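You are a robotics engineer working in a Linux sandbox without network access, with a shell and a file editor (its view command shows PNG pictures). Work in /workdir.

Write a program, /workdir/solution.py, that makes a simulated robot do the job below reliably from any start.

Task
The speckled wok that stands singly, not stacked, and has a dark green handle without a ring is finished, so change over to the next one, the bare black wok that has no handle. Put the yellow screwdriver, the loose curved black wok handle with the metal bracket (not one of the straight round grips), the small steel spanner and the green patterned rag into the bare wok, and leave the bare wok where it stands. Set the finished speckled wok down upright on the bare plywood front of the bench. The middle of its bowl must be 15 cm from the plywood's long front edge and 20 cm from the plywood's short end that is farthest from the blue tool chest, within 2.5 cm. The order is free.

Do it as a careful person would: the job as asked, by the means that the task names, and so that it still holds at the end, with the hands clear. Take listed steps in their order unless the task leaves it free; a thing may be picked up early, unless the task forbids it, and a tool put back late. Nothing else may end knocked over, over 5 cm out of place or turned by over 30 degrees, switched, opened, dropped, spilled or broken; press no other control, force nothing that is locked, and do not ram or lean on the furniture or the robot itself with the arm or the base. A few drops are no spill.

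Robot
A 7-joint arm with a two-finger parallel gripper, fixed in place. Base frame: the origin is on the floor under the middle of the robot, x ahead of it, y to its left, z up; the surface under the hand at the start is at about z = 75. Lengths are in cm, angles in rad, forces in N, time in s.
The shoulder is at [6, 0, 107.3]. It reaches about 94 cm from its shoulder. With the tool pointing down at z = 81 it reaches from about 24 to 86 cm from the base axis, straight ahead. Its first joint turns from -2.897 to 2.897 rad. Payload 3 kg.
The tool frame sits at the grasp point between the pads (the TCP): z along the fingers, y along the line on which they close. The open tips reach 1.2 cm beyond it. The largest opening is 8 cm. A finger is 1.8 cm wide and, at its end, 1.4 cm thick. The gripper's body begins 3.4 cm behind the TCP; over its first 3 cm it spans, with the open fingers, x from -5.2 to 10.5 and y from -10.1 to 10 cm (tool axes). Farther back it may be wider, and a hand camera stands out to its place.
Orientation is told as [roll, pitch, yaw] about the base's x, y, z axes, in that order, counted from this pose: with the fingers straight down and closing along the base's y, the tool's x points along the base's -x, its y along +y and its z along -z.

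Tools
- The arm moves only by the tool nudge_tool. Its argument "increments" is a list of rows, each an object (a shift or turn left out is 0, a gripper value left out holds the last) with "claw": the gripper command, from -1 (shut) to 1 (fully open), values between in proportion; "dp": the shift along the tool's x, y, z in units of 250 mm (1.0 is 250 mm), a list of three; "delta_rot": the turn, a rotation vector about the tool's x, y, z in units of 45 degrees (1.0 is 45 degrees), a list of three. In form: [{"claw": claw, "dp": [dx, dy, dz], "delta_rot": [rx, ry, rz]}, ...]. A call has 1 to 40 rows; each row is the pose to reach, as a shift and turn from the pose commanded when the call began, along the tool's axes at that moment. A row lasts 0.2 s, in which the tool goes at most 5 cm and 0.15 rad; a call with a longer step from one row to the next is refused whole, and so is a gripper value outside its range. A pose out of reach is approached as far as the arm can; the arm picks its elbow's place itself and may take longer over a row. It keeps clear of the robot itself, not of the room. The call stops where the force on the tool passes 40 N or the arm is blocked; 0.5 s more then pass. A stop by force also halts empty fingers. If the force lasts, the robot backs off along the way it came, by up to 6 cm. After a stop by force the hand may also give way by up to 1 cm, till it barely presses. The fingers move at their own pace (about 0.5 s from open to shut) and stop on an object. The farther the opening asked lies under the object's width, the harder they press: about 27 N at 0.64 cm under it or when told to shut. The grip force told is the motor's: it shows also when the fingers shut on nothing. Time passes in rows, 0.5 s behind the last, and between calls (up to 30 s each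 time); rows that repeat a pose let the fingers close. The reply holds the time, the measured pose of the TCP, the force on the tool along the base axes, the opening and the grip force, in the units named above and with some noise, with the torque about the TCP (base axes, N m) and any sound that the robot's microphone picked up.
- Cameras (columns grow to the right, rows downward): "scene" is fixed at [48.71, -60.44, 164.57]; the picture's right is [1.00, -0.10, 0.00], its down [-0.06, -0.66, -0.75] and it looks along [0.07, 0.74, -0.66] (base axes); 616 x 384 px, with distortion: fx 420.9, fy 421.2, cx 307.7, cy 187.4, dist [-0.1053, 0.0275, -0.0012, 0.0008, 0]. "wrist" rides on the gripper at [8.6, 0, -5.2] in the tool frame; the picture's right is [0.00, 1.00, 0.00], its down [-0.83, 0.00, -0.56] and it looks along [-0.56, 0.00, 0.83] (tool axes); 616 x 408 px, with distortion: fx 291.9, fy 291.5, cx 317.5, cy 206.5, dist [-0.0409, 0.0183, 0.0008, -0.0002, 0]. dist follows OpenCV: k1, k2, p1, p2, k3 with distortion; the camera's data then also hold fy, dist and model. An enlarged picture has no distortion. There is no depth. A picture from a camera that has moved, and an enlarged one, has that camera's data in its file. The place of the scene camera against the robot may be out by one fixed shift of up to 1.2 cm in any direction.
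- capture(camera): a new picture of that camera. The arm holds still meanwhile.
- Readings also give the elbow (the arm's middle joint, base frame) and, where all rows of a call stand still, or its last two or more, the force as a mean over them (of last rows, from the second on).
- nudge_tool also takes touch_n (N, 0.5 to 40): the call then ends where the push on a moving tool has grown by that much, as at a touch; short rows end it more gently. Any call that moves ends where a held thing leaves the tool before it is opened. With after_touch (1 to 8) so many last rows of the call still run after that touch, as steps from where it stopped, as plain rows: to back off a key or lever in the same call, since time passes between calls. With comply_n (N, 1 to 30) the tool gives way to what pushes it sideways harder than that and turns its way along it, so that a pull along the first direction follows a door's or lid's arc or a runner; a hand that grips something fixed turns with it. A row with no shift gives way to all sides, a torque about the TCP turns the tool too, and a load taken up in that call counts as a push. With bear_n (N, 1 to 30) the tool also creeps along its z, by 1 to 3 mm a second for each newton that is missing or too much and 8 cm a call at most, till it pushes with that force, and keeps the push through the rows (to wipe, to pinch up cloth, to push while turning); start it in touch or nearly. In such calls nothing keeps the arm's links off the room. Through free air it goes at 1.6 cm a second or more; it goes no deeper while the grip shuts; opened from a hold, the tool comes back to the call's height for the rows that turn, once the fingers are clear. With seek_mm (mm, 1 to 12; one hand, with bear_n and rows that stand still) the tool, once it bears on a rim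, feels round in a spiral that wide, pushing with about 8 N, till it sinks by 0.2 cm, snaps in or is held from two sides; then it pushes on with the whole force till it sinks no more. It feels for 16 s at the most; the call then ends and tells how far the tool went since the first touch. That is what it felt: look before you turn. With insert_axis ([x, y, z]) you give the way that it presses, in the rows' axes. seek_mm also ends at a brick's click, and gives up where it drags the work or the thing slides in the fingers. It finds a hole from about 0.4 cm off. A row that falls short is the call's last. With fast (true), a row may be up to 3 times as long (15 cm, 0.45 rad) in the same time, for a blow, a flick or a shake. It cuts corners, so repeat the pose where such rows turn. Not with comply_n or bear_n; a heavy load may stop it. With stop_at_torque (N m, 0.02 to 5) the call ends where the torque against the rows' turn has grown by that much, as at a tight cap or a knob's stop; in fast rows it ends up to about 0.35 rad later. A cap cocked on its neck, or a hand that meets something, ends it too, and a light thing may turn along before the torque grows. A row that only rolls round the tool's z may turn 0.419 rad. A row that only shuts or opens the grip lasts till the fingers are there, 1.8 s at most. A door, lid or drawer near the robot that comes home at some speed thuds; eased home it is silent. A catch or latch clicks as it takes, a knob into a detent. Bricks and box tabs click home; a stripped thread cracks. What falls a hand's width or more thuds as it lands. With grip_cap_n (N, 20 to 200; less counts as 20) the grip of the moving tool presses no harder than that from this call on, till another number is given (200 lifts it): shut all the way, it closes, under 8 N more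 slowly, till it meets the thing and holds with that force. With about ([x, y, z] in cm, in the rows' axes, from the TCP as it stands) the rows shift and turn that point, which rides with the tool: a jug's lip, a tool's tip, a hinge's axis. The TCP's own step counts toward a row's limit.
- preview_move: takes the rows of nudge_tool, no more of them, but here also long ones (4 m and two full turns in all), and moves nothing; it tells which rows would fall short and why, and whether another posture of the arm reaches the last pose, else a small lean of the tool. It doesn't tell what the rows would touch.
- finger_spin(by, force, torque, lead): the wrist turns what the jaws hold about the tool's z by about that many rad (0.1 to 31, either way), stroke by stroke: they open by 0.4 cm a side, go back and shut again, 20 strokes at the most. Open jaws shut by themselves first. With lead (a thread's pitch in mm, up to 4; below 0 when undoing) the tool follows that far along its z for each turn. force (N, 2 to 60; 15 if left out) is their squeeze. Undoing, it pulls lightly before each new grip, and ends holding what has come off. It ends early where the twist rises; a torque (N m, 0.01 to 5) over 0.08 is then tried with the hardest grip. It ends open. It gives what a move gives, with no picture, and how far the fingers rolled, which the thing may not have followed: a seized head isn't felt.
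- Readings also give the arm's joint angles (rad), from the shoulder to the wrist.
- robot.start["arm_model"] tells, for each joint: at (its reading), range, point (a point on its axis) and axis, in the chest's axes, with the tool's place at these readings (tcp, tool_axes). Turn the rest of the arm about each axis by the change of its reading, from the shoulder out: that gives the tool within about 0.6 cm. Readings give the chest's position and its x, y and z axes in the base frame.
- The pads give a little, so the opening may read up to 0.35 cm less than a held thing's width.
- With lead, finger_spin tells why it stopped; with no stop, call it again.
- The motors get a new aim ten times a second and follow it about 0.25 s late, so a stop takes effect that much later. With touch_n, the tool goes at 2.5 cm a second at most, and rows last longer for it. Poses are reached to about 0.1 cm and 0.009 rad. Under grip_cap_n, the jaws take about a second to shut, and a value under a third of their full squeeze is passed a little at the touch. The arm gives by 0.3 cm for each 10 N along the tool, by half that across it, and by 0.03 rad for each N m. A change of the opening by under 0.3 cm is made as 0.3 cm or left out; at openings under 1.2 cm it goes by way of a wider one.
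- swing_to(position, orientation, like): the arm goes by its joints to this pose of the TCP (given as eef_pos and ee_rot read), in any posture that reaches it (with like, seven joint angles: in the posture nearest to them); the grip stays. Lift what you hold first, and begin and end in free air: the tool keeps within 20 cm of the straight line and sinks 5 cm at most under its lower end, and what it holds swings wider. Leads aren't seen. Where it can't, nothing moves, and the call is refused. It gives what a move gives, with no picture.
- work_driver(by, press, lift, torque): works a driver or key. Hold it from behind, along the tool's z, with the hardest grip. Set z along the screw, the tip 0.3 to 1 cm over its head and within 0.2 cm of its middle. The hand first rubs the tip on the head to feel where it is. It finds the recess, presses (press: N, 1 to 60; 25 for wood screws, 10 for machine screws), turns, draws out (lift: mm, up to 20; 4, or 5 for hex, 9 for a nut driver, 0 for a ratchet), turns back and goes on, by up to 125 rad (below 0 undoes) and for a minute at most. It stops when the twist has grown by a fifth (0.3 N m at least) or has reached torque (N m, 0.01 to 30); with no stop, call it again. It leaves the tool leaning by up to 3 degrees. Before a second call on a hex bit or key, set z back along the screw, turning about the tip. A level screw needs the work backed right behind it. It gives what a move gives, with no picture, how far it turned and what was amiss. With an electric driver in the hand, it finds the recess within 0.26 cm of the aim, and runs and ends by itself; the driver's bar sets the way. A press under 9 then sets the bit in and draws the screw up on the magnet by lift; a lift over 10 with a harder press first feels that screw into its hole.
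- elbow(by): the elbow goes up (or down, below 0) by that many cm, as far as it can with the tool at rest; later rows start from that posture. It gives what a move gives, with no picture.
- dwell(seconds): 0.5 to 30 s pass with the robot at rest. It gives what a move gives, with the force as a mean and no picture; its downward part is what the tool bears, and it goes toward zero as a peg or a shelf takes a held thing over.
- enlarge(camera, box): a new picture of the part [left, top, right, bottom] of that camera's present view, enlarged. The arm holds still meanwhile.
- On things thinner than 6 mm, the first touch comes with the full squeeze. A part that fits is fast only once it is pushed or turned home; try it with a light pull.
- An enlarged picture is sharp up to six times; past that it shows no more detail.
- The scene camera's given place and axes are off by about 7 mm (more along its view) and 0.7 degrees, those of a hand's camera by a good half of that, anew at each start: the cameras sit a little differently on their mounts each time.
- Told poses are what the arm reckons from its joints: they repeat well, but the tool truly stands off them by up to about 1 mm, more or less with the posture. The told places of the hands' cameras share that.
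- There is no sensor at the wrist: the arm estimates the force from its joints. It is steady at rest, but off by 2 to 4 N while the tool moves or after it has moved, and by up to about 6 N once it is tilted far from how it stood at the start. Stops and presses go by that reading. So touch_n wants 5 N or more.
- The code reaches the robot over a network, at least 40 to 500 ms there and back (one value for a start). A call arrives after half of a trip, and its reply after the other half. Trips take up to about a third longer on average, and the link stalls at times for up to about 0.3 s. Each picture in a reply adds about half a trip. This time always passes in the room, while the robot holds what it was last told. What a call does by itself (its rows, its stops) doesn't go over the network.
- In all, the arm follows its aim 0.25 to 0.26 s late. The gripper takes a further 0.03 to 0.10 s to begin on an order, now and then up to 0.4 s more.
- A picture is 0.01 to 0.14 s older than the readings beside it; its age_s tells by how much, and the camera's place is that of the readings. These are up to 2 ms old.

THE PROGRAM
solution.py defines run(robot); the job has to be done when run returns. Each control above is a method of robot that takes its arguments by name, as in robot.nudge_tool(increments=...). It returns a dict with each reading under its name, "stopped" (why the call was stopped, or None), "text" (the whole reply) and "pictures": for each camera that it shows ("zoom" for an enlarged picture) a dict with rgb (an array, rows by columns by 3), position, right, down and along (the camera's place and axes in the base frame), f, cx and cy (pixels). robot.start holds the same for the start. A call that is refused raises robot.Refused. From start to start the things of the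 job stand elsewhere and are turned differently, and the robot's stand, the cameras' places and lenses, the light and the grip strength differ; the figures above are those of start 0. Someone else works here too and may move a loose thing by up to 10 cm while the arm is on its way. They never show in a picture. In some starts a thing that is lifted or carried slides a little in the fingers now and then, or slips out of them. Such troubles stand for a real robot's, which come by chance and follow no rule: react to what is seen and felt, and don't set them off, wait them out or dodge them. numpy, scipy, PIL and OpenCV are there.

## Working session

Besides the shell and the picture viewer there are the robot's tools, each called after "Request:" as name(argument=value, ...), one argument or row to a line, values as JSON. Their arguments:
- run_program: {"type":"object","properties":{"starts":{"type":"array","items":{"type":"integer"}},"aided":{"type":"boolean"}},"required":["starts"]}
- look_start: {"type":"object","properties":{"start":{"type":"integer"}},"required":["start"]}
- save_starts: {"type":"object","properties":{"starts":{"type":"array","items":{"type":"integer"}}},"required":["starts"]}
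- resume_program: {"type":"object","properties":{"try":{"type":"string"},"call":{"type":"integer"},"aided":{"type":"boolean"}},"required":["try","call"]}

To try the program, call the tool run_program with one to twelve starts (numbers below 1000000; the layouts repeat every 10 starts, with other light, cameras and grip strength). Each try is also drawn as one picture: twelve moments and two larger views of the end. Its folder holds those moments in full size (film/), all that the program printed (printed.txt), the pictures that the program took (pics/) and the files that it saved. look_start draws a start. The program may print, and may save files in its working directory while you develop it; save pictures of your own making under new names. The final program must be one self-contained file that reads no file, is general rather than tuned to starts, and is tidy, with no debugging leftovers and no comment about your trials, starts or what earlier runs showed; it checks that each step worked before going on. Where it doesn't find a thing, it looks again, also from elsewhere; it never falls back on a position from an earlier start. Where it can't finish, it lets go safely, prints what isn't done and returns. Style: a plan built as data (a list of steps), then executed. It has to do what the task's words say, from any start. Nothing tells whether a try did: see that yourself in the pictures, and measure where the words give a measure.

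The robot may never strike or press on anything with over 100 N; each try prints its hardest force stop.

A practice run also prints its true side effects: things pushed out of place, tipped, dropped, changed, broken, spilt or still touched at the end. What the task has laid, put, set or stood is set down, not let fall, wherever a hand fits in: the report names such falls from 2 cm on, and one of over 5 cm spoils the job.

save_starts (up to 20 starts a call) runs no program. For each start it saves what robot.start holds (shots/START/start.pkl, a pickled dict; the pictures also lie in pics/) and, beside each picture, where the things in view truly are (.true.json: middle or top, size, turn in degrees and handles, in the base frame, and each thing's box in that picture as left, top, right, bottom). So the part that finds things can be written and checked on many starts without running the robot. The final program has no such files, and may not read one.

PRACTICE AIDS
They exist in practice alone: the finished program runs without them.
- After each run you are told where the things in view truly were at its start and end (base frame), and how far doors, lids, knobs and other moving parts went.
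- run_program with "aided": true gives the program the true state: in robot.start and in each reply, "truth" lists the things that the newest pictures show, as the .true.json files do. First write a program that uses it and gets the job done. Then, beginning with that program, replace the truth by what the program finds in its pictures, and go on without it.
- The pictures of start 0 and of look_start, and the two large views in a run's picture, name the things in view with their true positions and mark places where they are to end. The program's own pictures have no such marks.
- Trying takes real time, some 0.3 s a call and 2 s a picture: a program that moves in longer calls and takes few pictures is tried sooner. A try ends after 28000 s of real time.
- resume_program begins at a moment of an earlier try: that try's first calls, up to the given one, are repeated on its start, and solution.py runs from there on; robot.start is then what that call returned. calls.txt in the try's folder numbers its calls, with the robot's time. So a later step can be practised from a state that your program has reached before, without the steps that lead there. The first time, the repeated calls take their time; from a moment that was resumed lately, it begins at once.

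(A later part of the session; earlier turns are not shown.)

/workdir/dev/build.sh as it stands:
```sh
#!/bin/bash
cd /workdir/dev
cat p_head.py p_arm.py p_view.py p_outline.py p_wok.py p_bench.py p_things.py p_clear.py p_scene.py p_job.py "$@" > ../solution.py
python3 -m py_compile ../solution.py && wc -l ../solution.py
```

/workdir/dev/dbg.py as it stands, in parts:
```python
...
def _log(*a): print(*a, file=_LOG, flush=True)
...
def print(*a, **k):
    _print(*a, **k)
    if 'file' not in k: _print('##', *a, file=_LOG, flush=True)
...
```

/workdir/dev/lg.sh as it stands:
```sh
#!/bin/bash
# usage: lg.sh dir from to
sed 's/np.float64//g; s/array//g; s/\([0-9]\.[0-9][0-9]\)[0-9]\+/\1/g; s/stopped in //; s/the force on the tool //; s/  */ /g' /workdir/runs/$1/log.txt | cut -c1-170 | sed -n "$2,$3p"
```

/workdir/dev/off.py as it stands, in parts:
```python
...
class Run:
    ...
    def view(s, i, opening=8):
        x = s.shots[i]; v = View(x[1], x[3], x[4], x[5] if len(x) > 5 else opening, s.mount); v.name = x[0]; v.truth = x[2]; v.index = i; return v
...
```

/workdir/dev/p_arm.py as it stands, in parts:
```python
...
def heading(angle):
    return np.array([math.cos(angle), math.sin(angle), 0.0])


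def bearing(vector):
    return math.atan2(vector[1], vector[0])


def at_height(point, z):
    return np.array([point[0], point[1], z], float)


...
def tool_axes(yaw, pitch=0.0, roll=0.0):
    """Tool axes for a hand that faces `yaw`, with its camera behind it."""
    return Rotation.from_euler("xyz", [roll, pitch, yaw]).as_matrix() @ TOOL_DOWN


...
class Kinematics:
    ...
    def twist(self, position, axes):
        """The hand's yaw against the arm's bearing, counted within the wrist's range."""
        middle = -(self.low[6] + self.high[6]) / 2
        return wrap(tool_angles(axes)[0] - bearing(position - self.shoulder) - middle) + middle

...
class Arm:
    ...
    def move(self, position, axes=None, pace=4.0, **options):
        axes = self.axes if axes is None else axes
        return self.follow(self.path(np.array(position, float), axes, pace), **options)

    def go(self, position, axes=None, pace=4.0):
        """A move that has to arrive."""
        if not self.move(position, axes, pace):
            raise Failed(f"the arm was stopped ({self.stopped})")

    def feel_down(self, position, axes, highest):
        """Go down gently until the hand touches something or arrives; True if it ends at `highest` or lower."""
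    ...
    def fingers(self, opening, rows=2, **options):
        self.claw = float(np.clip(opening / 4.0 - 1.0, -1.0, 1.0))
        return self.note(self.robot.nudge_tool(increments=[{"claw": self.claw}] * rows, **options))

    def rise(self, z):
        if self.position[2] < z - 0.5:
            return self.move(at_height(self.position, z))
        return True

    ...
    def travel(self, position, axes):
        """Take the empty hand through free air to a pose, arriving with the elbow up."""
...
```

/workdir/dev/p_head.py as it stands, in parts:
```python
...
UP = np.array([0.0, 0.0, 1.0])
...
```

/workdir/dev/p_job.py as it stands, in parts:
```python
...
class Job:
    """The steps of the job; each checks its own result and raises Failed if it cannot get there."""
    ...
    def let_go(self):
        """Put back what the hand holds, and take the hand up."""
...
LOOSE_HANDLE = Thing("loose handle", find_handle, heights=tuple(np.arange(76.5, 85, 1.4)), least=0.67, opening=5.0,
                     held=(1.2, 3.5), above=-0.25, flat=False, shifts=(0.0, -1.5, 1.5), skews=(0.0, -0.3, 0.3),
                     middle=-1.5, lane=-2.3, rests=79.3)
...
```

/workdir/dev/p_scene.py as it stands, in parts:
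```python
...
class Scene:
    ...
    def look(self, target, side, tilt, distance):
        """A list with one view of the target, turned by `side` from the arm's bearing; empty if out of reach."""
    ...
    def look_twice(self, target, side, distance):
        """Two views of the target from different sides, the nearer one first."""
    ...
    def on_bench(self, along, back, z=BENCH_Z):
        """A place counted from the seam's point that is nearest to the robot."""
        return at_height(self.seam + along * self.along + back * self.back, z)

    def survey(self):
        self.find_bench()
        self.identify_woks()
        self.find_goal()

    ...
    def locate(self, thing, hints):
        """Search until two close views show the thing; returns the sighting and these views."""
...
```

View /workdir/out/s.png

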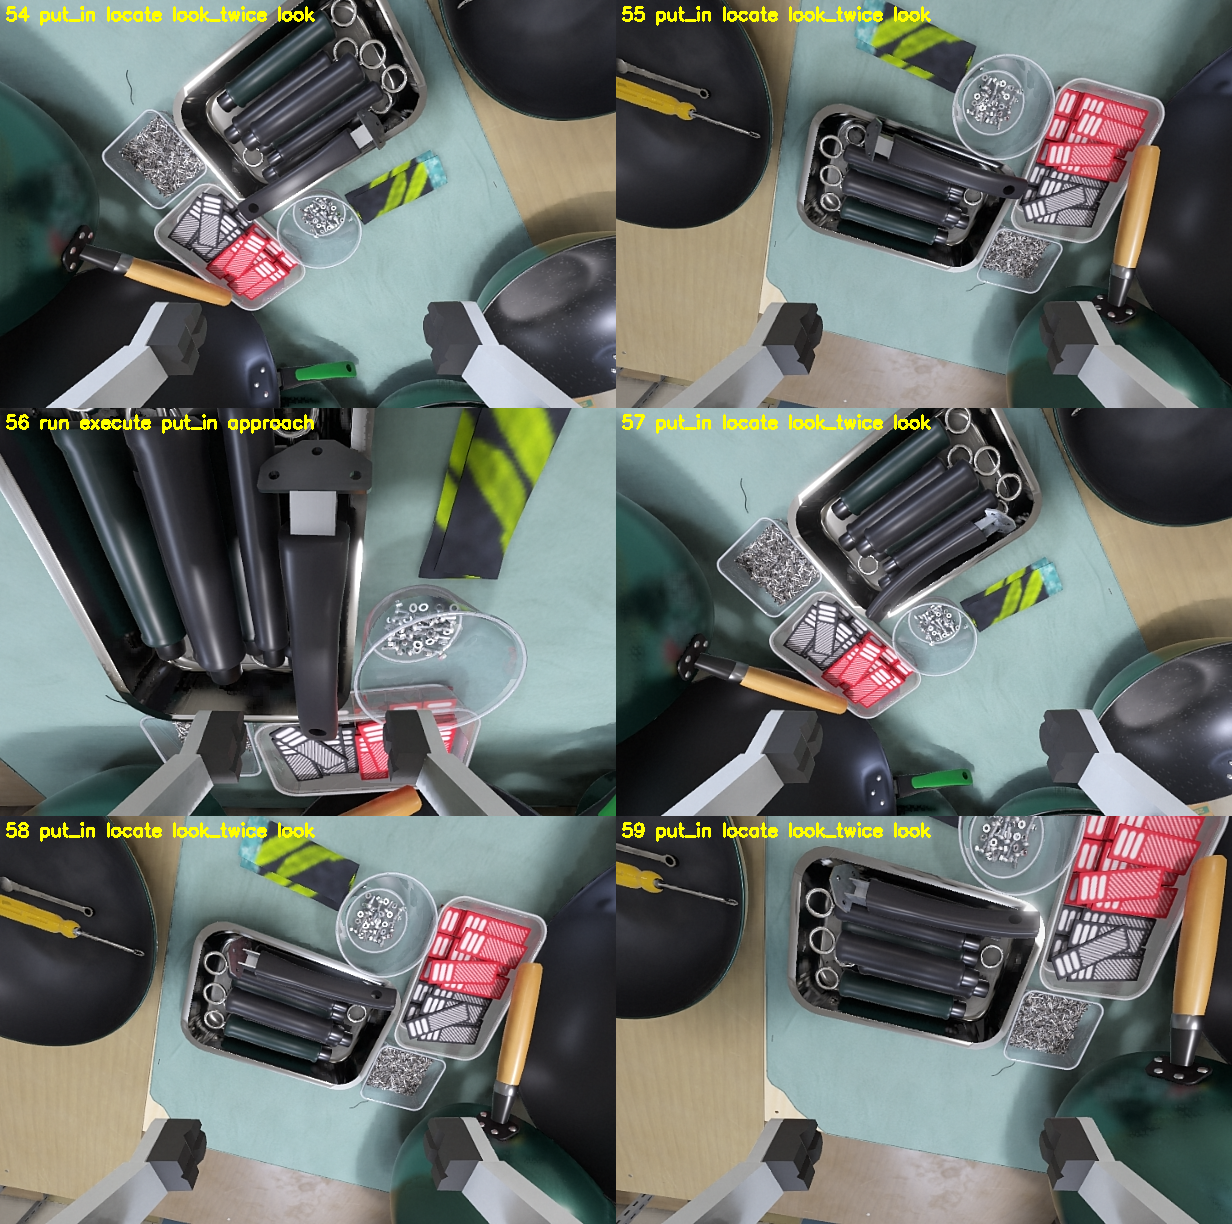

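```bash
cd /workdir; dev/lg.sh 011_start1 36 192; echo ...; dev/lg.sh 011_start1 312 333
```

```text
 find spanner Sighting(place=([23.13, 32.18, 75.35]), yaw=1.25, score=1.0) 1.3s
 t 36.2 [21.44 32.2 99.53] [-0.02 0.15 0.01] F [2.6, 1.5, 1.0] o 8.0 0.1 
shot 11 put_in locate look_twice look
 t 40.1 [24.06 30.76 99.49] [2.18 0.15 0. ] F [0.2, -1.2, 0.2] o 8.0 0.2 
shot 12 put_in locate look_twice look
 find spanner Sighting(place=([23.05, 32.14, 75.35]), yaw=1.24, score=1.0) 0.1s
 find_again Wok(centre=([44.92, 22.2 , 0. ]), radius=(14.81), depth=(8.0), share=(0.98), handle=None) 0.0s
 grasp [23.53 33.56 76.2 ] skew 0.55 pitch 0.25 gap 1.5
 t 42.6 [23.57 33.58 92.97] [ 1.79 0.25 -0. ] F [-0.7, -2.4, 0.5] o 8.0 0.0 
 t 43.9 [23.56 33.57 93. ] [ 1.79 0.25 -0. ] F [-0.6, -2.3, -0.8] o 4.5 0.1 
 t 45.4 [23.46 33.49 85.04] [ 1.8 0.25 -0. ] F [1.3, -0.8, -0.7] o 4.5 0.1 
shot 13 run execute put_in approach
 find spanner Sighting(place=([23.04, 31.89, 75.35]), yaw=1.23, score=1.0) 0.0s
 t 50.4 [23.5 33.62 77.64] [ 1.8 0.25 -0. ] F [0.4, -0.3, -1.2] o 4.5 0.1 
 t 52.6 [23.56 33.55 76.41] [1.8 0.25 0. ] row 8: changed by as much as was aske F [1.2, -6.0, 22.8] o 4.5 0.1 
 t 53.6 [23.54 33.56 76.52] [1.8 0.25 0. ] F [1.0, -1.2, -0.1] o 4.5 0.0 
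 t 54.6 [23.54 33.62 76.74] [1.8 0.25 0. ] row 1: passed its limit at 40 N (the F [1.1, 0.1, -1.0] o 0.4 0.0 
 t 57.2 [23.54 33.61 90.02] [1.8 0.25 0. ] F [-0.1, 0.6, -1.2] o 0.0 27.5 
## spanner: it was lost while lifting; trying again
 t 58.5 [23.6 33.59 98.06] [1.8 0.25 0. ] F [-0.1, 0.0, -1.5] o 0.0 26.9 
 t 60.0 [23.6 33.6 98.04] [1.8 0.25 0. ] F [-0.8, 0.0, -1.4] o 7.95 0.0 
 t 61.5 [24.53 32.21 99.58] [ 2.19 0.15 -0. ] F [1.5, 0.0, 0.2] o 7.95 0.0 
shot 14 put_in locate look_twice look
 t 65.4 [21.83 33.63 99.47] [-0.01 0.15 -0. ] F [3.1, -1.3, 0.0] o 7.95 0.1 
shot 15 put_in locate look_twice look
 find spanner Sighting(place=([22.84, 32.24, 75.35]), yaw=1.30, score=1.0) 0.1s
 find_again Wok(centre=([44.93, 22.22, 0. ]), radius=(14.81), depth=(8.0), share=(0.97), handle=None) 0.0s
 grasp [22.18 29.83 76.2 ] skew -2.34 pitch 0.0 gap 1.0
 t 68.6 [22.21 29.79 92.96] [-1.04 0. -0. ] F [1.3, -0.2, 0.9] o 7.95 0.0 
 t 69.8 [22.21 29.81 92.96] [-1.04 0. -0. ] F [1.2, -0.3, 1.2] o 4.45 0.0 
 t 71.2 [22.14 29.9 84.98] [-1.04 -0. -0. ] F [-0.6, 0.3, -0.8] o 4.45 0.1 
shot 16 run execute put_in approach
 find spanner Sighting(place=([22.91, 32.34, 75.35]), yaw=1.32, score=1.0) 0.0s
 t 78.2 [22.21 29.79 77.78] [-1.04 0. 0.01] F [-0.9, 0.7, 0.5] o 4.45 0.0 
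 t 80.5 [22.26 29.83 76.23] [-1.04 0. -0. ] row 8: changed by as much as was aske F [0.6, -0.8, -1.0] o 4.45 0.1 
 t 81.4 [22.25 29.82 76.34] [-1.04 0. -0. ] F [0.4, 0.4, -0.9] o 4.45 0.1 
 t 83.3 [22.25 29.82 76.33] [-1.04 0. -0. ] F [0.9, 0.4, -1.1] o 0.69 35.2 
 t 85.8 [22.11 29.8 90.03] [-1.04 -0. -0. ] F [0.3, -0.8, -2.1] o 0.69 34.9 
 t 90.2 [45.62 23.57 90.09] [ 0.78 -0. 0. ] F [0.0, -2.4, -1.1] o 0.69 35.1 
shot 17 execute put_in lay find_bare
 MOVED spanner [22.9, 32.4, 75.2] [43.6, 21.5, 89.0] -134.0
 find_again Wok(centre=([44.9, 22.3, 0. ]), radius=(14.81), depth=(8.0), share=(1.0), handle=None) 0.0s
 t 96.9 [45.59 23.67 79.61] [ 0.79 -0. 0. ] F [1.0, -0.2, -0.5] o 0.69 34.6 
 t 100.5 [45.6 23.69 76.6 ] [ 0.79 0. -0. ] row 14: changed by as much as was ask F [0.6, -0.1, 0.0] o 0.69 35.5 
 t 102.0 [45.59 23.69 76.6 ] [ 0.79 0. -0. ] F [0.6, 0.2, -0.3] o 2.29 0.0 
 t 103.4 [45.59 23.74 79.59] [ 0.79 0. -0. ] F [-1.0, 0.0, -2.0] o 2.29 0.0 
 t 105.3 [45.57 23.72 98.04] [ 0.79 -0. -0. ] F [-1.1, -0.8, -0.8] o 2.29 0.0 
 t 106.9 [45.58 23.72 98.03] [ 0.79 -0. -0. ] F [-0.9, -0.7, -0.8] o 8.0 0.0 
shot 18 run execute put_in lies_in_wok
 find spanner Sighting(place=([43.44, 21.51, 75.6 ]), yaw=0.80, score=1.0) 0.1s
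 find_again Wok(centre=([44.88, 22.3 , 0. ]), radius=(14.81), depth=(8.0), share=(1.0), handle=None) 0.0s
## done: put the spanner into the bare wok
 find screwdriver Sighting(place=([46.33, 66.16, 76.6 ]), yaw=2.39, score=1.0) 6.7s
 t 117.5 [ 47.17 64.7 100.8 ] [2.12 0.15 0. ] F [0.8, -0.4, 0.0] o 8.0 0.1 
shot 19 put_in locate look_twice look
 t 121.7 [ 44.64 66.3 100.77] [-0.08 0.15 -0. ] F [2.2, 1.1, -0.5] o 8.0 0.1 
shot 20 put_in locate look_twice look
 find screwdriver Sighting(place=([46.15, 66.23, 77. ]), yaw=2.44, score=1.0) 0.3s
 find_again None 0.0s
 grasp [46.15 66.23 76.5 ] skew 0.0 pitch 0.0 gap 1.01
 t 126.7 [46.17 66.25 92.97] [ 2.44 -0. 0. ] F [1.5, 0.2, 0.5] o 8.0 0.0 
 t 127.9 [46.17 66.25 92.99] [ 2.44 -0. 0. ] F [1.6, 0.1, 0.4] o 5.0 0.1 
 t 129.2 [46.14 66.2 85.05] [2.45 0.01 0. ] F [-0.3, 0.0, -0.8] o 5.0 0.1 
shot 21 run execute put_in approach
 find screwdriver Sighting(place=([45.96, 66.27, 77. ]), yaw=2.45, score=1.0) 0.0s
 t 133.8 [46.12 66.25 78.35] [ 2.45 -0. 0. ] F [-0.3, -0.1, -0.1] o 5.0 0.1 
 t 136.3 [46.24 66.23 76.55] [2.44 0.01 0. ] F [0.2, 0.8, 1.9] o 5.0 0.0 
 t 138.4 [46.21 66.23 76.55] [2.44 0. 0. ] F [0.3, 1.0, 1.0] o 2.08 34.5 
 t 140.9 [46.09 66.17 89.98] [2.44 0. 0. ] F [0.7, 1.4, -3.0] o 2.18 0.6 
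 t 141.6 [46.12 65.69 89.98] [ 2.43 -0. 0. ] row 1: the held thing left the tool; the commanded pose is F [1.3, -0.1, 2.4] o 0.0 27.6 ['heard: thud']
## screwdriver: the arm was stopped (row 1: the held thing left the tool; the commanded pose is now the measured one); trying again
 t 142.9 [46.11 65.67 97.95] [ 2.43 -0. 0. ] F [0.8, 1.3, -0.2] o 0.0 27.1 
 t 144.3 [46.11 65.68 97.99] [ 2.43 -0. 0. ] F [0.9, 1.2, -0.1] o 7.98 0.0 
 t 145.8 [ 47.02 64.26 101.08] [2.12 0.14 0. ] F [1.8, 0.3, -1.9] o 7.98 0.0 
shot 22 put_in locate look_twice look
 MOVED screwdriver [43.4, 68.6, 77.3] [43.8, 70.7, 77.5] 68.0
 t 149.8 [ 44.41 65.81 101.16] [-0.08 0.15 0. ] F [0.3, -0.3, -0.9] o 7.98 0.0 
shot 23 put_in locate look_twice look
 find screwdriver Sighting(place=([47.44, 69.6 , 75.8 ]), yaw=2.76, score=1.0) 0.4s
 find_again None 0.0s
 grasp [48.83 69.05 76.95] skew 0.3 pitch 0.25 gap -0.29
 t 155.7 [48.85 69.06 92.99] [3.07 0.25 0. ] F [1.1, -1.4, -0.6] o 7.98 0.0 
 t 156.9 [48.85 69.06 92.99] [3.07 0.25 0. ] F [0.9, -2.1, -0.1] o 4.98 0.0 
 t 158.2 [48.77 69.1 84.97] [3.07 0.25 0. ] F [-0.6, -0.1, -0.3] o 4.98 0.1 
shot 24 run execute put_in approach
 find screwdriver Sighting(place=([46.24, 69.44, 75.8 ]), yaw=2.79, score=1.0) 0.0s
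 t 162.4 [48.83 69. 78.85] [3.07 0.25 0. ] F [-0.3, -0.3, -0.4] o 4.98 0.1 
 t 164.9 [48.85 69.07 76.9 ] [ 3.06 0.24 -0. ] F [1.9, 0.5, -0.3] o 4.98 0.1 
 t 166.8 [48.85 69.14 77.01] [ 3.06 0.25 -0.01] F [0.3, -1.0, -0.2] o 2.07 35.5 
 t 169.4 [48.9 69.04 89.99] [3.07 0.25 0.01] F [1.2, -0.2, -1.4] o 2.07 35.0 
 t 175.3 [44.82 19.49 89.87] [0.79 0. 0. ] F [0.0, 1.9, 1.0] o 2.06 34.7 
shot 25 execute put_in lay find_bare
 MOVED screwdriver [43.8, 70.7, 77.5] [48.6, 23.4, 91.2] -49.0
 find_again Wok(centre=([44.92, 22.31, 0. ]), radius=(14.81), depth=(8.0), share=(0.92), handle=None) 0.0s
 t 180.9 [44.94 19.5 81.16] [ 0.79 -0. -0. ] F [0.7, 0.3, 0.7] o 2.06 34.5 
 t 185.0 [44.91 19.49 77.59] [ 0.79 0. -0. ] row 17: changed by as much as was ask F [-0.3, 0.7, 0.7] o 2.06 35.0 
 t 186.6 [44.91 19.49 77.59] [ 0.79 0. -0. ] F [-0.7, 0.8, -0.8] o 3.66 0.0 
 t 188.1 [44.96 19.48 80.56] [0.8 0. 0.01] F [0.4, -0.2, 0.4] o 3.66 0.0 
 t 189.9 [44.89 19.48 98.02] [0.8 0. 0.01] F [0.3, -1.0, -1.3] o 3.66 0.0 
 t 191.4 [44.9 19.49 98.01] [0.8 0. 0.01] F [0.3, -1.0, -1.2] o 8.0 0.1 
shot 26 run execute put_in lies_in_wok
 MOVED screwdriver [48.6, 23.4, 91.2] [47.6, 22.4, 77.2] -46.0
 find screwdriver Sighting(place=([44.95, 19.74, 77.2 ]), yaw=0.80, score=1.0) 0.0s
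 find_again Wok(centre=([44.88, 22.33, 0. ]), radius=(14.81), depth=(8.0), share=(1.0), handle=None) 0.0s
## done: put the screwdriver into the bare wok
 t 195.7 [ 41.32 62.56 115.48] [ 1.66 0.11 -0. ] F [1.7, -0.2, 0.0] o 8.0 0.0 
shot 27 move_wok find_finished look_twice look
 t 198.5 [ 35.7 65.5 115.51] [0.55 0.1 0. ] F [1.3, 0.0, 0.9] o 8.0 0.1 
shot 28 move_wok find_finished look_twice look
 find_again Wok(centre=([45.13, 66.08, 0. ]), radius=(15.77), depth=(8.5), share=(0.99), handle=None) 0.0s
 find_again Wok(centre=([45.13, 66.08, 0. ]), radius=(15.77), depth=(8.5), share=(0.99), handle=None) 0.0s
 handle_bearing ((2.62), (0.71)) 0.1s
 t 202.4 [26.19 56.36 96.44] [ 2.05 0. -0.4 ] F [0.7, 0.3, -0.7] o 8.0 0.1 
 t 203.7 [26.18 56.31 96.41] [ 2.04 0. -0.4 ] F [0.8, -0.3, -1.5] o 4.0 0.1 
shot 29 execute move_wok draw reach_in
 t 205.4 [29.35 57.92 88.14] [ 2.05 -0. -0.4 ] F [1.3, 0.0, -0.4] o 4.0 0.1 
 t 209.3 [31.4 58.98 82.6 ] [ 2.05 -0. -0.4 ] F [1.0, -0.7, -0.1] o 4.0 0.0 
 t 211.2 [31.52 58.97 82.72] [ 2.03 -0.01 -0.42] F [3.1, 0.3, 1.2] o 0.38 34.9 
 t 214.8 [22.48 54.36 83.05] [ 2.06 0.01 -0.4 ] F [1.8, 0.8, -1.1] o 0.37 34.9 
 t 216.3 [22.44 54.26 82.91] [ 2.06 0.01 -0.38] F [0.0, 1.3, -0.8] o 3.97 0.1 
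 t 218.0 [17.7 51.88 95.86] [ 2.06 0.01 -0.38] F [2.2, -0.2, -1.5] o 3.97 0.0 
 t 218.9 [17.72 51.87 98.06] [ 2.07 0.01 -0.38] F [1.2, -0.8, -2.3] o 3.97 0.1 
 t 220.2 [17.72 51.88 98.08] [ 2.06 0.01 -0.38] F [1.5, -1.4, -2.4] o 7.97 0.0 
 t 222.9 [ 32.91 59.37 115.71] [ 1.79 0.15 -0.01] F [0.9, -1.0, -1.3] o 7.97 0.0 
shot 30 move_wok find_finished look_twice look
 MOVED speckled wok [45.1, 66.1, 79.4] [35.7, 61.8, 79.4] -27.0
 t 225.9 [ 28.04 61.38 115.74] [0.59 0.15 0. ] F [1.4, -0.6, -1.2] o 7.97 0.0 
shot 31 move_wok find_finished look_twice look
 find_again Wok(centre=([35.69, 61.76, 0. ]), radius=(15.77), depth=(8.5), share=(1.0), handle=None) 0.0s
 find_again Wok(centre=([35.69, 61.76, 0. ]), radius=(15.77), depth=(8.5), share=(1.0), handle=None) 0.2s
 handle_bearing ((2.67), (0.76)) 0.1s
 t 229.7 [14.89 72.29 95.13] [2.67 0.3 0. ] F [0.5, -1.0, 0.7] o 7.97 0.1 
 t 231.0 [14.88 72.3 95.11] [2.68 0.3 0. ] F [0.6, -1.1, 0.2] o 5.47 0.1 
shot 32 execute move_wok carry reach_in
 t 232.6 [17.2 71.16 86.53] [2.67 0.3 0. ] F [0.7, -0.4, -1.0] o 5.47 0.1 
 t 236.5 [18.91 70.27 80.77] [ 2.67 0.3 -0. ] F [0.0, 0.3, 0.0] o 5.47 0.0 
 t 238.4 [18.94 70.29 80.54] [2.67 0.27 0. ] F [0.8, -0.2, -2.6] o 0.64 34.9 
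## speckled wok: the fingers did not get it; trying again
 t 239.3 [18.94 70.29 80.54] [ 2.67 0.27 -0. ] F [0.8, -0.2, -2.7] o 0.64 35.3 
 t 240.8 [18.91 70.29 80.63] [2.67 0.28 0. ] F [-0.7, -0.3, -7.5] o 2.6 0.0 
 t 243.5 [18.45 70.51 98.24] [ 2.67 0.3 -0. ] F [-1.0, 0.2, -10.1] o 2.78 10.0 
 t 245.0 [18.53 70.4 98.24] [ 2.68 0.31 -0.01] F [2.2, -1.4, -0.6] o 8.0 0.0 ['heard: thud, thud']
 t 246.7 [ 32.29 59.39 115.78] [ 1.8 0.14 -0. ] F [0.0, -0.1, -1.0] o 8.0 0.2 
shot 33 move_wok find_finished look_twice look
 MOVED speckled wok [35.7, 61.8, 79.4] [37.4, 63.7, 79.4] -24.0
 t 249.6 [ 27.38 61.38 115.7 ] [0.59 0.14 0. ] F [2.2, -1.7, 0.0] o 8.0 0.0 
shot 34 move_wok find_finished look_twice look
 find_again Wok(centre=([37.34, 63.65, 0. ]), radius=(15.77), depth=(8.5), share=(0.99), handle=None) 0.0s
 find_again Wok(centre=([37.34, 63.65, 0. ]), radius=(15.77), depth=(8.5), share=(0.99), handle=None) 0.0s
 handle_bearing ((2.71), (0.76)) 0.1s
 t 253.0 [18.96 52.85 96.44] [ 2.11 -0. -0.4 ] F [1.6, -1.4, -0.2] o 8.0 0.1 
 t 254.2 [18.98 52.85 96.44] [ 2.1 -0. -0.4] F [1.6, -1.4, -0.2] o 4.0 0.1 
shot 35 execute move_wok draw reach_in
 t 256.1 [22.01 54.56 88.05] [ 2.1 0. -0.4] F [0.0, -0.1, 0.5] o 4.0 0.1 
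 t 260.0 [24.02 55.74 82.65] [ 2.1 0. -0.4] F [2.4, -1.1, -1.3] o 4.0 0.0 
 t 261.9 [24.12 55.78 82.74] [ 2.09 -0. -0.42] F [2.8, -2.9, 0.3] o 0.37 35.2 
 t 265.4 [15.49 50.7 83. ] [ 2.11 0. -0.4 ] F [4.3, 0.3, -4.1] o 0.37 34.8 
...
 find loose handle Sighting(place=([64.87, 46.94, 81.75]), yaw=(3.93), score=(0.70)) 5.8s
 t 421.3 [ 65.22 45.22 105.94] [1.77 0.15 0. ] F [0.4, -2.4, -0.8] o 7.97 0.0 
shot 54 put_in locate look_twice look
 MOVED speckled wok [21.9, 62.6, 79.4] [23.2, 62.7, 79.4] -28.0
 t 425.4 [ 63.31 47.66 106. ] [-0.43 0.14 0. ] F [2.8, -0.1, -0.5] o 7.97 0.0 
shot 55 put_in locate look_twice look
 find loose handle Sighting(place=([64.8 , 46.96, 81.81]), yaw=(3.93), score=(0.73)) 1.2s
 find_again Wok(centre=([45.09, 22.3 , 0. ]), radius=(14.81), depth=(8.0), share=(0.89), handle=None) 0.0s
 grasp [64.8 46.96 81.56] skew -3.14 pitch 0.0 gap 2.0
 t 429.5 [64.78 46.96 93.02] [0.79 0. 0. ] F [0.8, 1.4, 0.8] o 7.97 0.1 
 t 430.8 [64.79 46.94 93.02] [ 0.79 0. -0. ] F [0.7, 1.4, 0.9] o 4.97 0.1 
 t 431.9 [64.81 47.02 88.57] [0.79 0. 0. ] F [2.2, -0.1, 0.9] o 4.97 0.1 
shot 56 run execute put_in approach
 find loose handle Sighting(place=([64.69, 46.93, 82.36]), yaw=(3.93), score=(0.71)) 0.5s
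 t 436.2 [64.84 46.99 83.44] [0.8 0. 0. ] F [0.6, 0.4, -0.4] o 4.97 0.0 
 t 438.7 [64.78 46.92 81.55] [ 0.79 -0. 0. ] F [2.6, 0.7, 0.2] o 4.97 0.0 
 t 440.5 [64.79 46.91 81.57] [ 0.79 -0. 0. ] F [2.0, 0.4, -0.3] o 2.56 34.6 
 t 442.5 [64.81 46.94 89.94] [ 0.79 0. -0. ] row 6: the held thing left the tool; the commanded pose is F [1.8, -0.6, -1.0] o 0.0 27.2 ['heard: thud']
## loose handle: it was lost while lifting; trying again
 t 443.8 [64.83 46.89 97.93] [ 0.79 0. -0. ] F [1.2, 0.0, -3.7] o 0.0 27.5 
 t 445.3 [64.84 46.91 97.98] [ 0.79 0. -0. ] F [1.6, 0.2, -3.1] o 7.99 0.0 
 t 447.5 [ 65.19 45.25 106. ] [1.77 0.15 0. ] F [2.6, -1.4, -0.8] o 7.99 0.1 
```

```bash
cd /workdir; ls runs/011_start1 | head -20; python3 - <<'E'
import pickle
sh=pickle.load(open('runs/011_start1/shots.pkl','rb'))
for i in (55,58):
    for t in sh[i][2]: print({k:v for k,v in t.items() if k!='box'})
    print()
E
grep -il "let fall" -r runs/011_start1 2>/dev/null; head -c 600 runs/011_start1/calls.txt
```

```text
calls.txt
film
film.png
log.txt
pics
printed.txt
shots.pkl
solution.py
{'name': 'screwdriver', 'centre': [47.6, 22.4, 77.2], 'size': [2.2, 2.2, 18.8], 'yaw': -46.0, 'tilt': 95, 'foot_top_z': [74.9, 79.4], 'handles': [[44.0, 18.7, 76.7]]}
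{'name': 'bare wok', 'centre': [44.9, 22.3, 79.1], 'size': [29.8, 29.8, 8.2], 'yaw': -45.0, 'tilt': 0, 'foot_top_z': [75.0, 83.2]}
{'name': 'wok handle', 'centre': [65.8, 48.2, 80.2], 'size': [18.9, 4.7, 6.0], 'yaw': -133.0, 'tilt': 14, 'foot_top_z': [75.1, 85.3], 'handles': [[66.7, 48.8, 81.8]]}
{'name': 'spanner', 'centre': [43.6, 21.6, 75.5], 'size': [10.6, 1.6, 0.5], 'yaw': -134.0, 'tilt': 1, 'foot_top_z': [75.2, 75.9], 'handles': [[43.5, 21.6, 75.5]]}
{'name': 'speckled wok', 'centre': [23.2, 62.7, 79.4], 'size': [31.8, 31.8, 8.8], 'yaw': -28.0, 'tilt': 0, 'foot_top_z': [75.0, 83.8]}
{'name': 'plywood bench front', 'top': [43.5, 21.6, 75.0], 'size': [118.0, 26.0], 'yaw': -45.0}
{'name': 'patterned rag', 'centre': [53.2, 50.1, 75.2], 'corners': [[56.1, 56.3, 75.5], [46.5, 47.9, 75.1], [50.5, 44.0, 75.1], [60.0, 52.5, 75.1]], 'top_z': 75.5, 'own_corners': [[49.4, 44.4, 75.5], [47.3, 47.4, 75.3], [56.8, 55.6, 75.3], [58.9, 52.6, 75.5]], 'lies_open': 0.41}
{'name': 'thin round grip', 'centre': [65.0, 43.2, 79.1], 'size': [2.2, 2.2, 14.8], 'yaw': -45.0, 'tilt': 90, 'foot_top_z': [77.9, 80.2]}
{'name': 'thick round grip', 'centre': [67.9, 41.4, 79.6], 'size': [3.2, 3.2, 14.8], 'yaw': -45.0, 'tilt': 90, 'foot_top_z': [78.0, 81.2]}
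{'name': 'thick round grip', 'centre': [65.4, 45.9, 77.0], 'size': [3.2, 3.2, 15.0], 'yaw': -45.0, 'tilt': 90, 'foot_top_z': [75.4, 78.6]}
{'name': 'eye bolt', 'centre': [62.0, 35.4, 79.6], 'size': [3.1, 0.6, 4.3], 'yaw': -45.0, 'tilt': 90, 'foot_top_z': [79.3, 79.9]}
{'name': 'eye bolt', 'centre': [59.0, 37.2, 79.1], 'size': [3.1, 0.6, 4.3], 'yaw': -45.0, 'tilt': 90, 'foot_top_z': [78.8, 79.4]}
{'name': 'clear screw tub', 'centre': [62.8, 56.0, 78.0], 'size': [10.7, 10.4, 6.1], 'yaw': -45.0, 'tilt': 0, 'foot_top_z': [75.0, 81.1]}
{'name': 'eyeless round grip', 'centre': [66.6, 42.4, 77.0], 'size': [3.2, 3.2, 15.0], 'yaw': -45.0, 'tilt': 90, 'foot_top_z': [75.3, 78.6]}
{'name': 'eye bolt', 'centre': [59.4, 39.8, 77.0], 'size': [3.1, 0.6, 4.3], 'yaw': -45.0, 'tilt': 90, 'foot_top_z': [76.7, 77.3]}
{'name': 'steel tray', 'centre': [68.1, 41.5, 77.2], 'size': [17.2, 25.4, 4.5], 'yaw': -45.0, 'tilt': 0, 'foot_top_z': [75.0, 79.5]}

{'name': 'screwdriver', 'centre': [47.6, 22.4, 77.2], 'size': [2.2, 2.2, 18.8], 'yaw': -46.0, 'tilt': 95, 'foot_top_z': [74.9, 79.4], 'handles': [[44.0, 18.7, 76.7]]}
{'name': 'bare wok', 'centre': [44.9, 22.3, 79.1], 'size': [29.8, 29.8, 8.2], 'yaw': -45.0, 'tilt': 0, 'foot_top_z': [75.0, 83.2]}
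{'name': 'wok handle', 'centre': [64.5, 47.0, 80.7], 'size': [18.9, 4.7, 6.0], 'yaw': -124.0, 'tilt': 135, 'foot_top_z': [75.6, 85.9], 'handles': [[66.0, 47.0, 79.6]]}
{'name': 'spanner', 'centre': [43.6, 21.6, 75.5], 'size': [10.6, 1.6, 0.5], 'yaw': -134.0, 'tilt': 1, 'foot_top_z': [75.2, 75.9], 'handles': [[43.5, 21.6, 75.5]]}
{'name': 'speckled wok', 'centre': [23.2, 62.7, 79.4], 'size': [31.8, 31.8, 8.8], 'yaw': -28.0, 'tilt': 0, 'foot_top_z': [75.0, 83.8]}
{'name': 'plywood bench front', 'top': [43.5, 21.6, 75.0], 'size': [118.0, 26.0], 'yaw': -45.0}
{'name': 'patterned rag', 'centre': [53.2, 50.1, 75.2], 'corners': [[56.1, 56.3, 75.5], [46.5, 47.9, 75.1], [50.5, 44.0, 75.1], [60.0, 52.5, 75.1]], 'top_z': 75.5, 'own_corners': [[49.4, 44.4, 75.5], [47.3, 47.4, 75.3], [56.8, 55.6, 75.3], [58.9, 52.6, 75.5]], 'lies_open': 0.41}
{'name': 'thin round grip', 'centre': [65.0, 43.2, 78.9], 'size': [2.2, 2.2, 14.8], 'yaw': -45.0, 'tilt': 89, 'foot_top_z': [77.6, 80.2]}
{'name': 'thick round grip', 'centre': [68.0, 41.3, 79.6], 'size': [3.2, 3.2, 14.8], 'yaw': -45.0, 'tilt': 90, 'foot_top_z': [78.0, 81.3]}
{'name': 'thick round grip', 'centre': [65.3, 46.0, 77.0], 'size': [3.2, 3.2, 15.0], 'yaw': -45.0, 'tilt': 90, 'foot_top_z': [75.2, 78.7]}
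{'name': 'eye bolt', 'centre': [62.0, 35.4, 79.6], 'size': [3.1, 0.6, 4.3], 'yaw': -45.0, 'tilt': 90, 'foot_top_z': [79.3, 80.0]}
{'name': 'eye bolt', 'centre': [59.0, 37.3, 79.0], 'size': [3.1, 0.6, 4.3], 'yaw': -45.0, 'tilt': 89, 'foot_top_z': [78.5, 79.4]}
{'name': 'clear screw tub', 'centre': [62.8, 56.0, 78.0], 'size': [10.7, 10.4, 6.1], 'yaw': -45.0, 'tilt': 0, 'foot_top_z': [75.0, 81.1]}
{'name': 'eyeless round grip', 'centre': [66.6, 42.2, 77.0], 'size': [3.2, 3.2, 15.0], 'yaw': -46.0, 'tilt': 90, 'foot_top_z': [75.3, 78.6]}
{'name': 'screw', 'centre': [62.8, 53.7, 76.0], 'size': [0.8, 0.8, 1.5], 'yaw': 9.0, 'tilt': 84, 'foot_top_z': [75.5, 76.5]}
{'name': 'steel tray', 'centre': [68.1, 41.5, 77.2], 'size': [17.2, 25.4, 4.5], 'yaw': -45.0, 'tilt': 0, 'foot_top_z': [75.0, 79.5]}

1 2.7 s swing_to
2 3.0 s capture
3 5.5 s swing_to
4 5.7 s capture
5 8.3 s swing_to
6 8.5 s capture
7 11.6 s swing_to
8 11.8 s capture
9 14.9 s swing_to
10 15.1 s capture
11 17.6 s swing_to
12 17.8 s capture
13 20.8 s swing_to
14 21.0 s capture
15 23.4 s swing_to
16 23.6 s capture
17 29.5 s swing_to
18 29.7 s capture
19 32.6 s swing_to
20 32.8 s capture
21 36.2 s swing_to
22 36.4 s capture
23 40.1 s swing_to
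24 40.3 s capture
25 42.6 s swing_to
26 43.9 s nudge_tool
27 45.4 s nudge_tool
28 45.6 s capture
29 50.4 s nudge_tool
30 52.6 s nudge_tool
31 53.6 s nudge_tool
32 54.6 s nudge_tool
33 57.2 
```

```bash
cd /workdir
cat > dev/x1.py <<'E'

def truth(name='wok handle'):
    for s in _SHOTS[::-1]:
        if s[0] != 'mount':
            for t in s[2] or []:
                if t['name'] == name: return t
def tag(name): _SHOTS[-1] = (name,) + _SHOTS[-1][1:]
def regrasp(job):
    arm = job.arm
    t = truth(); _log('TRUTH', t)
    yaw = math.radians(t['yaw']); p0 = np.array(t['handles'][0])
    for shift, up in ((0, -0.2), (5, 0.6), (-5, 0.3), (6.5, 1.5)):
        axes = min((tool_axes(yaw), tool_axes(yaw + math.pi)), key=lambda a: abs(arm.chain.twist(p0, a) - 0.3))
        p = p0 + shift * heading(yaw) + up * UP; p[2] = max(p[2], 76.3)
        arm.travel(at_height(p, 93), axes); arm.fingers(5.0); arm.go(at_height(p, p[2] + 7), axes); job.scene.view(); tag('near')
        arm.move(at_height(p, p[2] + 3), axes, pace=0.5, touch_n=6)
        arm.move(p, axes, pace=0.3, touch_n=6)
        arm.fingers(0.0, rows=5)
        if arm.opening > 0.9:
            arm.move(at_height(p, 90), axes, pace=2)
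            if arm.opening > 0.9: return True
        arm.fingers(5.0); arm.rise(95)
    return False
def _run(robot):
    job = Job(robot); job.survey(); arm, sc = job.arm, job.scene
    seen, views = sc.locate(LOOSE_HANDLE, [])
    home = seen.place.copy(); yaw0 = seen.yaw + math.pi
    regrasp(job)
    spot = sc.on_bench(-28, -12)
    arm.go(at_height(spot, 90), tool_axes(bearing(sc.along)))
    arm.feel_down(at_height(spot, 76.5), arm.axes, 82); arm.fingers(5.0); job.let_go()
    for side, tilt, d in ((1.4, 0.0, 24), (-1.3, 0.0, 24), (0, 0.0, 24), (1.6, 0.6, 24), (-1.4, 0.6, 24), (0.0, 0.5, 24), (0.0, 0.9, 26), (0.8, 0.9, 26), (-0.8, 0.9, 26)):
        try:
            if sc.look(at_height(spot, 78), side, tilt, d): tag('shape')
        except Failed as e: _log(e)
    drops = [(home, yaw0), (home, yaw0), (sc.on_bench(-22, 4), yaw0), (home + 1.0 * sc.along, yaw0), (sc.bare.centre, yaw0), (home - 3 * sc.back, yaw0),
             (sc.on_bench(-25, -10), yaw0 + 1), (sc.bare.centre + 7 * sc.back, yaw0), (home + 2 * sc.along, yaw0), (sc.on_bench(-2, 2), yaw0)]
    for place, yaw in drops:
        if not regrasp(job):
            _log('REGRASP FAILED'); break
        axes = min((tool_axes(yaw), tool_axes(yaw + math.pi)), key=lambda a: abs(arm.chain.twist(place, a) - 0.3))
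        arm.go(at_height(place, 89), axes); arm.fingers(5.0); job.let_go()
        sc.look_twice(at_height(place, 79), 1.1, 32)
        _SHOTS[-2] = ('drop',) + _SHOTS[-2][1:]; tag('drop2')
E
dev/build.sh dbg.py x1.py
```

```text
1385 ../solution.py
```

Request:
run_program(
  starts=[0],
  aided=true,
)

```text
start 0: the program crashed; ended at 238 s after 115 calls; force stops 0; side effects: handle was dropped, not set down; wok handle was let fall 7 cm into its place; picture: runs/012_start0/film.png
truly, at the start (base frame, cm): screwdriver middle [47.0, 65.0, 77.3], turned 51.0 degrees; bare wok middle [48.4, 18.7, 79.1], turned -45.0 degrees; wok handle middle [69.4, 44.7, 80.2], turned -133.0 degrees; spanner middle [24.5, 25.9, 75.2], turned -24.0 degrees; speckled wok middle [48.7, 62.6, 79.4], turned -29.0 degrees; plywood bench front top [47.0, 18.0, 75.0], turned -45.0 degrees; patterned rag middle [56.8, 46.6, 75.2], its own corners [[53.0, 40.8, 75.5], [50.9, 43.8, 75.3], [60.3, 52.0, 75.3], [62.5, 49.0, 75.5]], 41% lying open; wok handle middle [27.8, 74.4, 81.1], turned -29.0 degrees
truly, at the end (base frame, cm): screwdriver middle [46.8, 65.3, 77.3], turned 53.0 degrees; bare wok middle [48.4, 18.7, 79.1], turned -45.0 degrees; wok handle middle [68.4, 42.9, 78.5], turned 46.0 degrees; spanner middle [24.5, 25.9, 75.2], turned -24.0 degrees; speckled wok middle [48.6, 63.0, 79.4], turned -27.0 degrees; plywood bench front top [47.0, 18.0, 75.0], turned -45.0 degrees; patterned rag middle [56.8, 46.6, 75.2], its own corners [[53.0, 40.8, 75.5], [50.9, 43.8, 75.3], [60.3, 52.0, 75.3], [62.5, 49.0, 75.5]], 41% lying open; thick round grip middle [71.7, 37.6, 79.6], turned -44.0 degrees; eye bolt middle [65.8, 31.6, 79.6], turned -44.0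 degrees; thin round grip middle [68.5, 39.9, 78.3], turned -43.0 degrees; eye bolt middle [62.7, 33.8, 78.4], turned -43.0 degrees; eye bolt middle [62.4, 36.8, 76.9], turned -44.0 degrees; thick round grip middle [68.3, 43.0, 76.9], turned -44.0 degrees; eyeless round grip middle [70.4, 38.5, 76.9], turned -44.0 degrees; eye bolt middle [68.2, 31.8, 76.9], turned -44.0 degrees; steel tray middle [71.3, 38.3, 77.2], turned -44.0 degrees
Traceback (most recent call last):
  File "solution.py", line 1340, in run
    try: _run(robot)
         ~~~~^^^^^^^
  File "solution.py", line 1380, in _run
    if not regrasp(job):
           ~~~~~~~^^^^^
  File "solution.py", line 1356, in regrasp
    arm.travel(at_height(p, 93), axes); arm.fingers(5.0); arm.go(at_height(p, p[2] + 7), axes); job.scene.view(); tag('near')
    ~~~~~~~~~~^^^^^^^^^^^^^^^^^^^^^^^^
  File "solution.py", line 196, in travel
    raise Failed("a pose is out of reach")
<run_path>.Failed: a pose is out of reach
```

```bash
cd /workdir; python3 - <<'E'
import pickle
sh=pickle.load(open('runs/012_start0/shots.pkl','rb'))
for i,s in enumerate(sh):
    if s[0] in('shape','drop','drop2','near'):
        t=[t for t in s[2] if t['name']=='wok handle']
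        print(i,s[0],[(x['centre'],x['yaw'],x['tilt'],x['handles']) for x in t])
E
grep -n "TRUTH\|REGR" runs/012_start0/log.txt | cut -c1-100; dev/lg.sh 012_start0 100 200 | tail -42 | cut -c1-110
```

```text
12 near [([69.4, 44.7, 80.2], -133.0, 14, [[70.2, 45.2, 81.8]])]
13 shape [([13.1, 54.7, 75.9], 135.0, 13, [[13.8, 54.0, 77.4]]), ([27.8, 74.4, 81.1], -29.0, 12, [[26.9, 74.9, 82.6]])]
14 shape [([13.1, 54.7, 75.9], 135.0, 13, [[13.8, 54.0, 77.4]]), ([27.8, 74.4, 81.1], -29.0, 12, [[26.9, 74.9, 82.6]])]
15 shape [([13.1, 54.7, 75.9], 135.0, 13, [[13.8, 54.0, 77.4]]), ([27.8, 74.4, 81.1], -29.0, 12, [[26.9, 74.9, 82.6]])]
16 shape [([13.1, 54.7, 75.9], 135.0, 13, [[13.8, 54.0, 77.4]]), ([27.8, 74.4, 81.1], -29.0, 12, [[26.9, 74.9, 82.6]])]
17 shape [([13.1, 54.7, 75.9], 135.0, 13, [[13.8, 54.0, 77.4]]), ([27.8, 74.4, 81.1], -29.0, 12, [[26.9, 74.9, 82.6]])]
18 shape [([13.1, 54.7, 75.9], 135.0, 13, [[13.8, 54.0, 77.4]]), ([27.8, 74.4, 81.1], -29.0, 12, [[26.9, 74.9, 82.6]])]
19 shape [([13.1, 54.7, 75.9], 135.0, 13, [[13.8, 54.0, 77.4]]), ([27.8, 74.4, 81.1], -29.0, 12, [[26.9, 74.9, 82.6]])]
20 shape [([13.1, 54.7, 75.9], 135.0, 13, [[13.8, 54.0, 77.4]]), ([27.8, 74.4, 81.1], -29.0, 12, [[26.9, 74.9, 82.6]])]
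21 shape [([13.1, 54.7, 75.9], 135.0, 13, [[13.8, 54.0, 77.4]]), ([27.8, 74.4, 81.1], -29.0, 12, [[26.9, 74.9, 82.6]])]
22 near [([13.1, 54.7, 75.9], 135.0, 13, [[13.8, 54.0, 77.4]]), ([27.8, 74.4, 81.1], -29.0, 12, [[26.9, 74.9, 82.6]])]
23 drop [([69.7, 44.7, 79.4], 50.0, 23, [[68.6, 44.3, 80.9]])]
24 drop2 [([69.7, 44.7, 79.4], 50.0, 23, [[68.6, 44.3, 80.9]])]
25 near [([69.7, 44.7, 79.4], 50.0, 23, [[68.6, 44.3, 80.9]])]
26 drop [([68.7, 42.6, 78.5], 46.0, 26, [[67.6, 42.4, 80.0]])]
27 drop2 [([68.7, 42.6, 78.5], 46.0, 26, [[67.6, 42.4, 80.0]])]
28 near [([68.7, 42.6, 78.5], 46.0, 26, [[67.6, 42.4, 80.0]])]
29 near [([68.9, 42.4, 78.5], 44.0, 16, [[67.9, 42.0, 80.1]])]
30 near [([68.4, 42.9, 78.5], 45.0, 18, [[67.5, 42.4, 80.0]])]
39:TRUTH {'name': 'wok handle', 'centre': [69.4, 44.7, 80.2], 'size': [18.9, 4.7, 6.0], 'yaw': -133.
72:TRUTH {'name': 'wok handle', 'centre': [13.1, 54.7, 75.9], 'size': [18.9, 4.7, 6.0], 'yaw': 135.0
89:TRUTH {'name': 'wok handle', 'centre': [69.7, 44.7, 79.4], 'size': [18.9, 4.7, 6.0], 'yaw': 50.0,
106:TRUTH {'name': 'wok handle', 'centre': [68.7, 42.6, 78.5], 'size': [18.9, 4.7, 6.0], 'yaw': 46.0
 t 176.9 [68.48 43.54 98.04] [ 0.8 -0. -0. ] F [-1.8, 0.4, -0.3] o 4.95 0.1 
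 t 178.3 [68.49 43.55 98.06] [ 0.8 -0. -0. ] F [-1.9, 0.1, -0.1] o 7.96 0.1 
 t 180.5 [ 68.68 41.89 103.2 ] [1.71 0.15 0. ] F [-1.1, 0.0, -1.0] o 7.96 0.0 
shot 26 run _run look_twice look
 t 184.9 [ 66.97 44.38 103.13] [-0.49 0.15 -0. ] F [-1.7, -0.2, -1.0] o 7.96 0.1 
shot 27 run _run look_twice look
TRUTH {'name': 'wok handle', 'centre': [68.7, 42.6, 78.5], 'size': [18.9, 4.7, 6.0], 'yaw': 46.0, 'tilt': 26, 
 t 188.0 [67.6 42.4 93.05] [ 0.8 -0. 0. ] F [-1.6, 1.0, -0.6] o 7.96 0.0 
 t 189.4 [67.6 42.39 93.02] [ 0.8 -0. 0. ] F [-1.7, 0.8, -0.7] o 4.95 0.0 
 t 190.8 [67.61 42.4 86.87] [ 0.8 0. -0. ] F [-0.1, 0.4, 0.2] o 4.95 0.1 
shot 28 <module> run _run regrasp
 t 194.3 [67.58 42.37 82.7 ] [ 0.8 0. -0. ] F [-0.6, 1.4, 0.6] o 4.95 0.0 
 t 197.1 [67.57 42.5 81.02] [ 0.8 0. -0. ] row 10: changed by as much as was ask F [-0.3, 0.5, -0.5] o 4.95 0.
 t 199.1 [67.64 42.31 81.16] [ 0.78 -0.01 0. ] F [1.1, -1.5, 2.5] o 2.5 27.1 
 t 200.5 [67.54 42.45 85.88] [0.81 0. 0. ] row 4: the held thing left the tool; the commanded pose is F [-0.1,
 t 202.1 [67.54 42.44 85.88] [0.81 0. 0. ] F [-0.2, 0.2, -0.4] o 4.99 0.1 
 t 203.5 [67.5 42.41 94.91] [0.81 0.01 0. ] F [-0.7, 0.9, -1.2] o 4.99 0.1 
 t 205.3 [71.05 46.04 93. ] [0.8 0.01 0. ] F [-0.7, 0.6, -2.0] o 4.99 0.1 
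 t 206.5 [71.06 46.02 93. ] [0.8 0.01 0. ] F [-1.0, 0.6, -1.4] o 4.99 0.1 
 t 207.8 [71.15 46.04 87.62] [ 0.8 0. -0. ] F [-1.4, 0.6, -1.1] o 4.99 0.2 
shot 29 <module> run _run regrasp
 t 211.2 [71. 45.92 83.55] [ 0.8 -0.01 0. ] F [-0.1, 0.2, -0.6] o 4.99 0.2 
 t 214.0 [71.11 46. 82.12] [ 0.81 -0. 0.01] row 10: changed by as much as was ask F [-1.2, -0.3, 0.3] o 4.99 0
 t 216.2 [71.08 46.04 82.02] [0.81 0. 0. ] F [-0.6, 0.4, -1.2] o 0.0 13.8 
 t 217.6 [71.18 45.94 82.06] [0.81 0. 0. ] F [0.8, -0.9, -0.5] o 4.99 0.1 
 t 219.3 [71.07 46. 94.93] [0.81 0. 0. ] F [-0.7, 0.2, -1.2] o 5.03 0.0 
 t 221.7 [64.13 38.81 93. ] [ 0.8 -0. 0. ] F [0.1, 0.4, -0.9] o 5.03 0.1 
 t 222.9 [64.13 38.82 92.99] [0.8 0. 0. ] F [-0.1, 0.4, -0.7] o 5.03 0.2 
 t 224.2 [64.11 38.76 87.3 ] [ 0.81 0. -0. ] F [-0.6, 0.5, -1.2] o 5.03 0.1 
shot 30 <module> run _run regrasp
 t 227.7 [64.15 38.84 83.32] [ 0.81 0. -0. ] F [-1.6, 0.2, -0.5] o 5.03 0.0 
 t 231.6 [64.08 38.83 80.67] [0.8 0. 0.01] row 14: changed by as much as was ask F [-1.0, 0.0, 0.9] o 5.03 0.0
 t 233.9 [64.06 38.86 80.71] [0.8 0. 0.01] F [-1.4, 1.3, 1.3] o 2.54 26.8 
 t 235.1 [64.13 38.79 83.29] [ 0.8 -0. 0.01] row 3: the held thing left the tool; the commanded pose is F [-1.
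 t 236.4 [64.15 38.77 83.24] [0.8 0. 0.01] F [-1.4, -0.3, -0.8] o 5.03 0.1 
 t 238.1 [64.15 38.77 95.04] [0.8 0. 0.01] F [-1.7, 1.0, -1.5] o 5.03 0.0 
```

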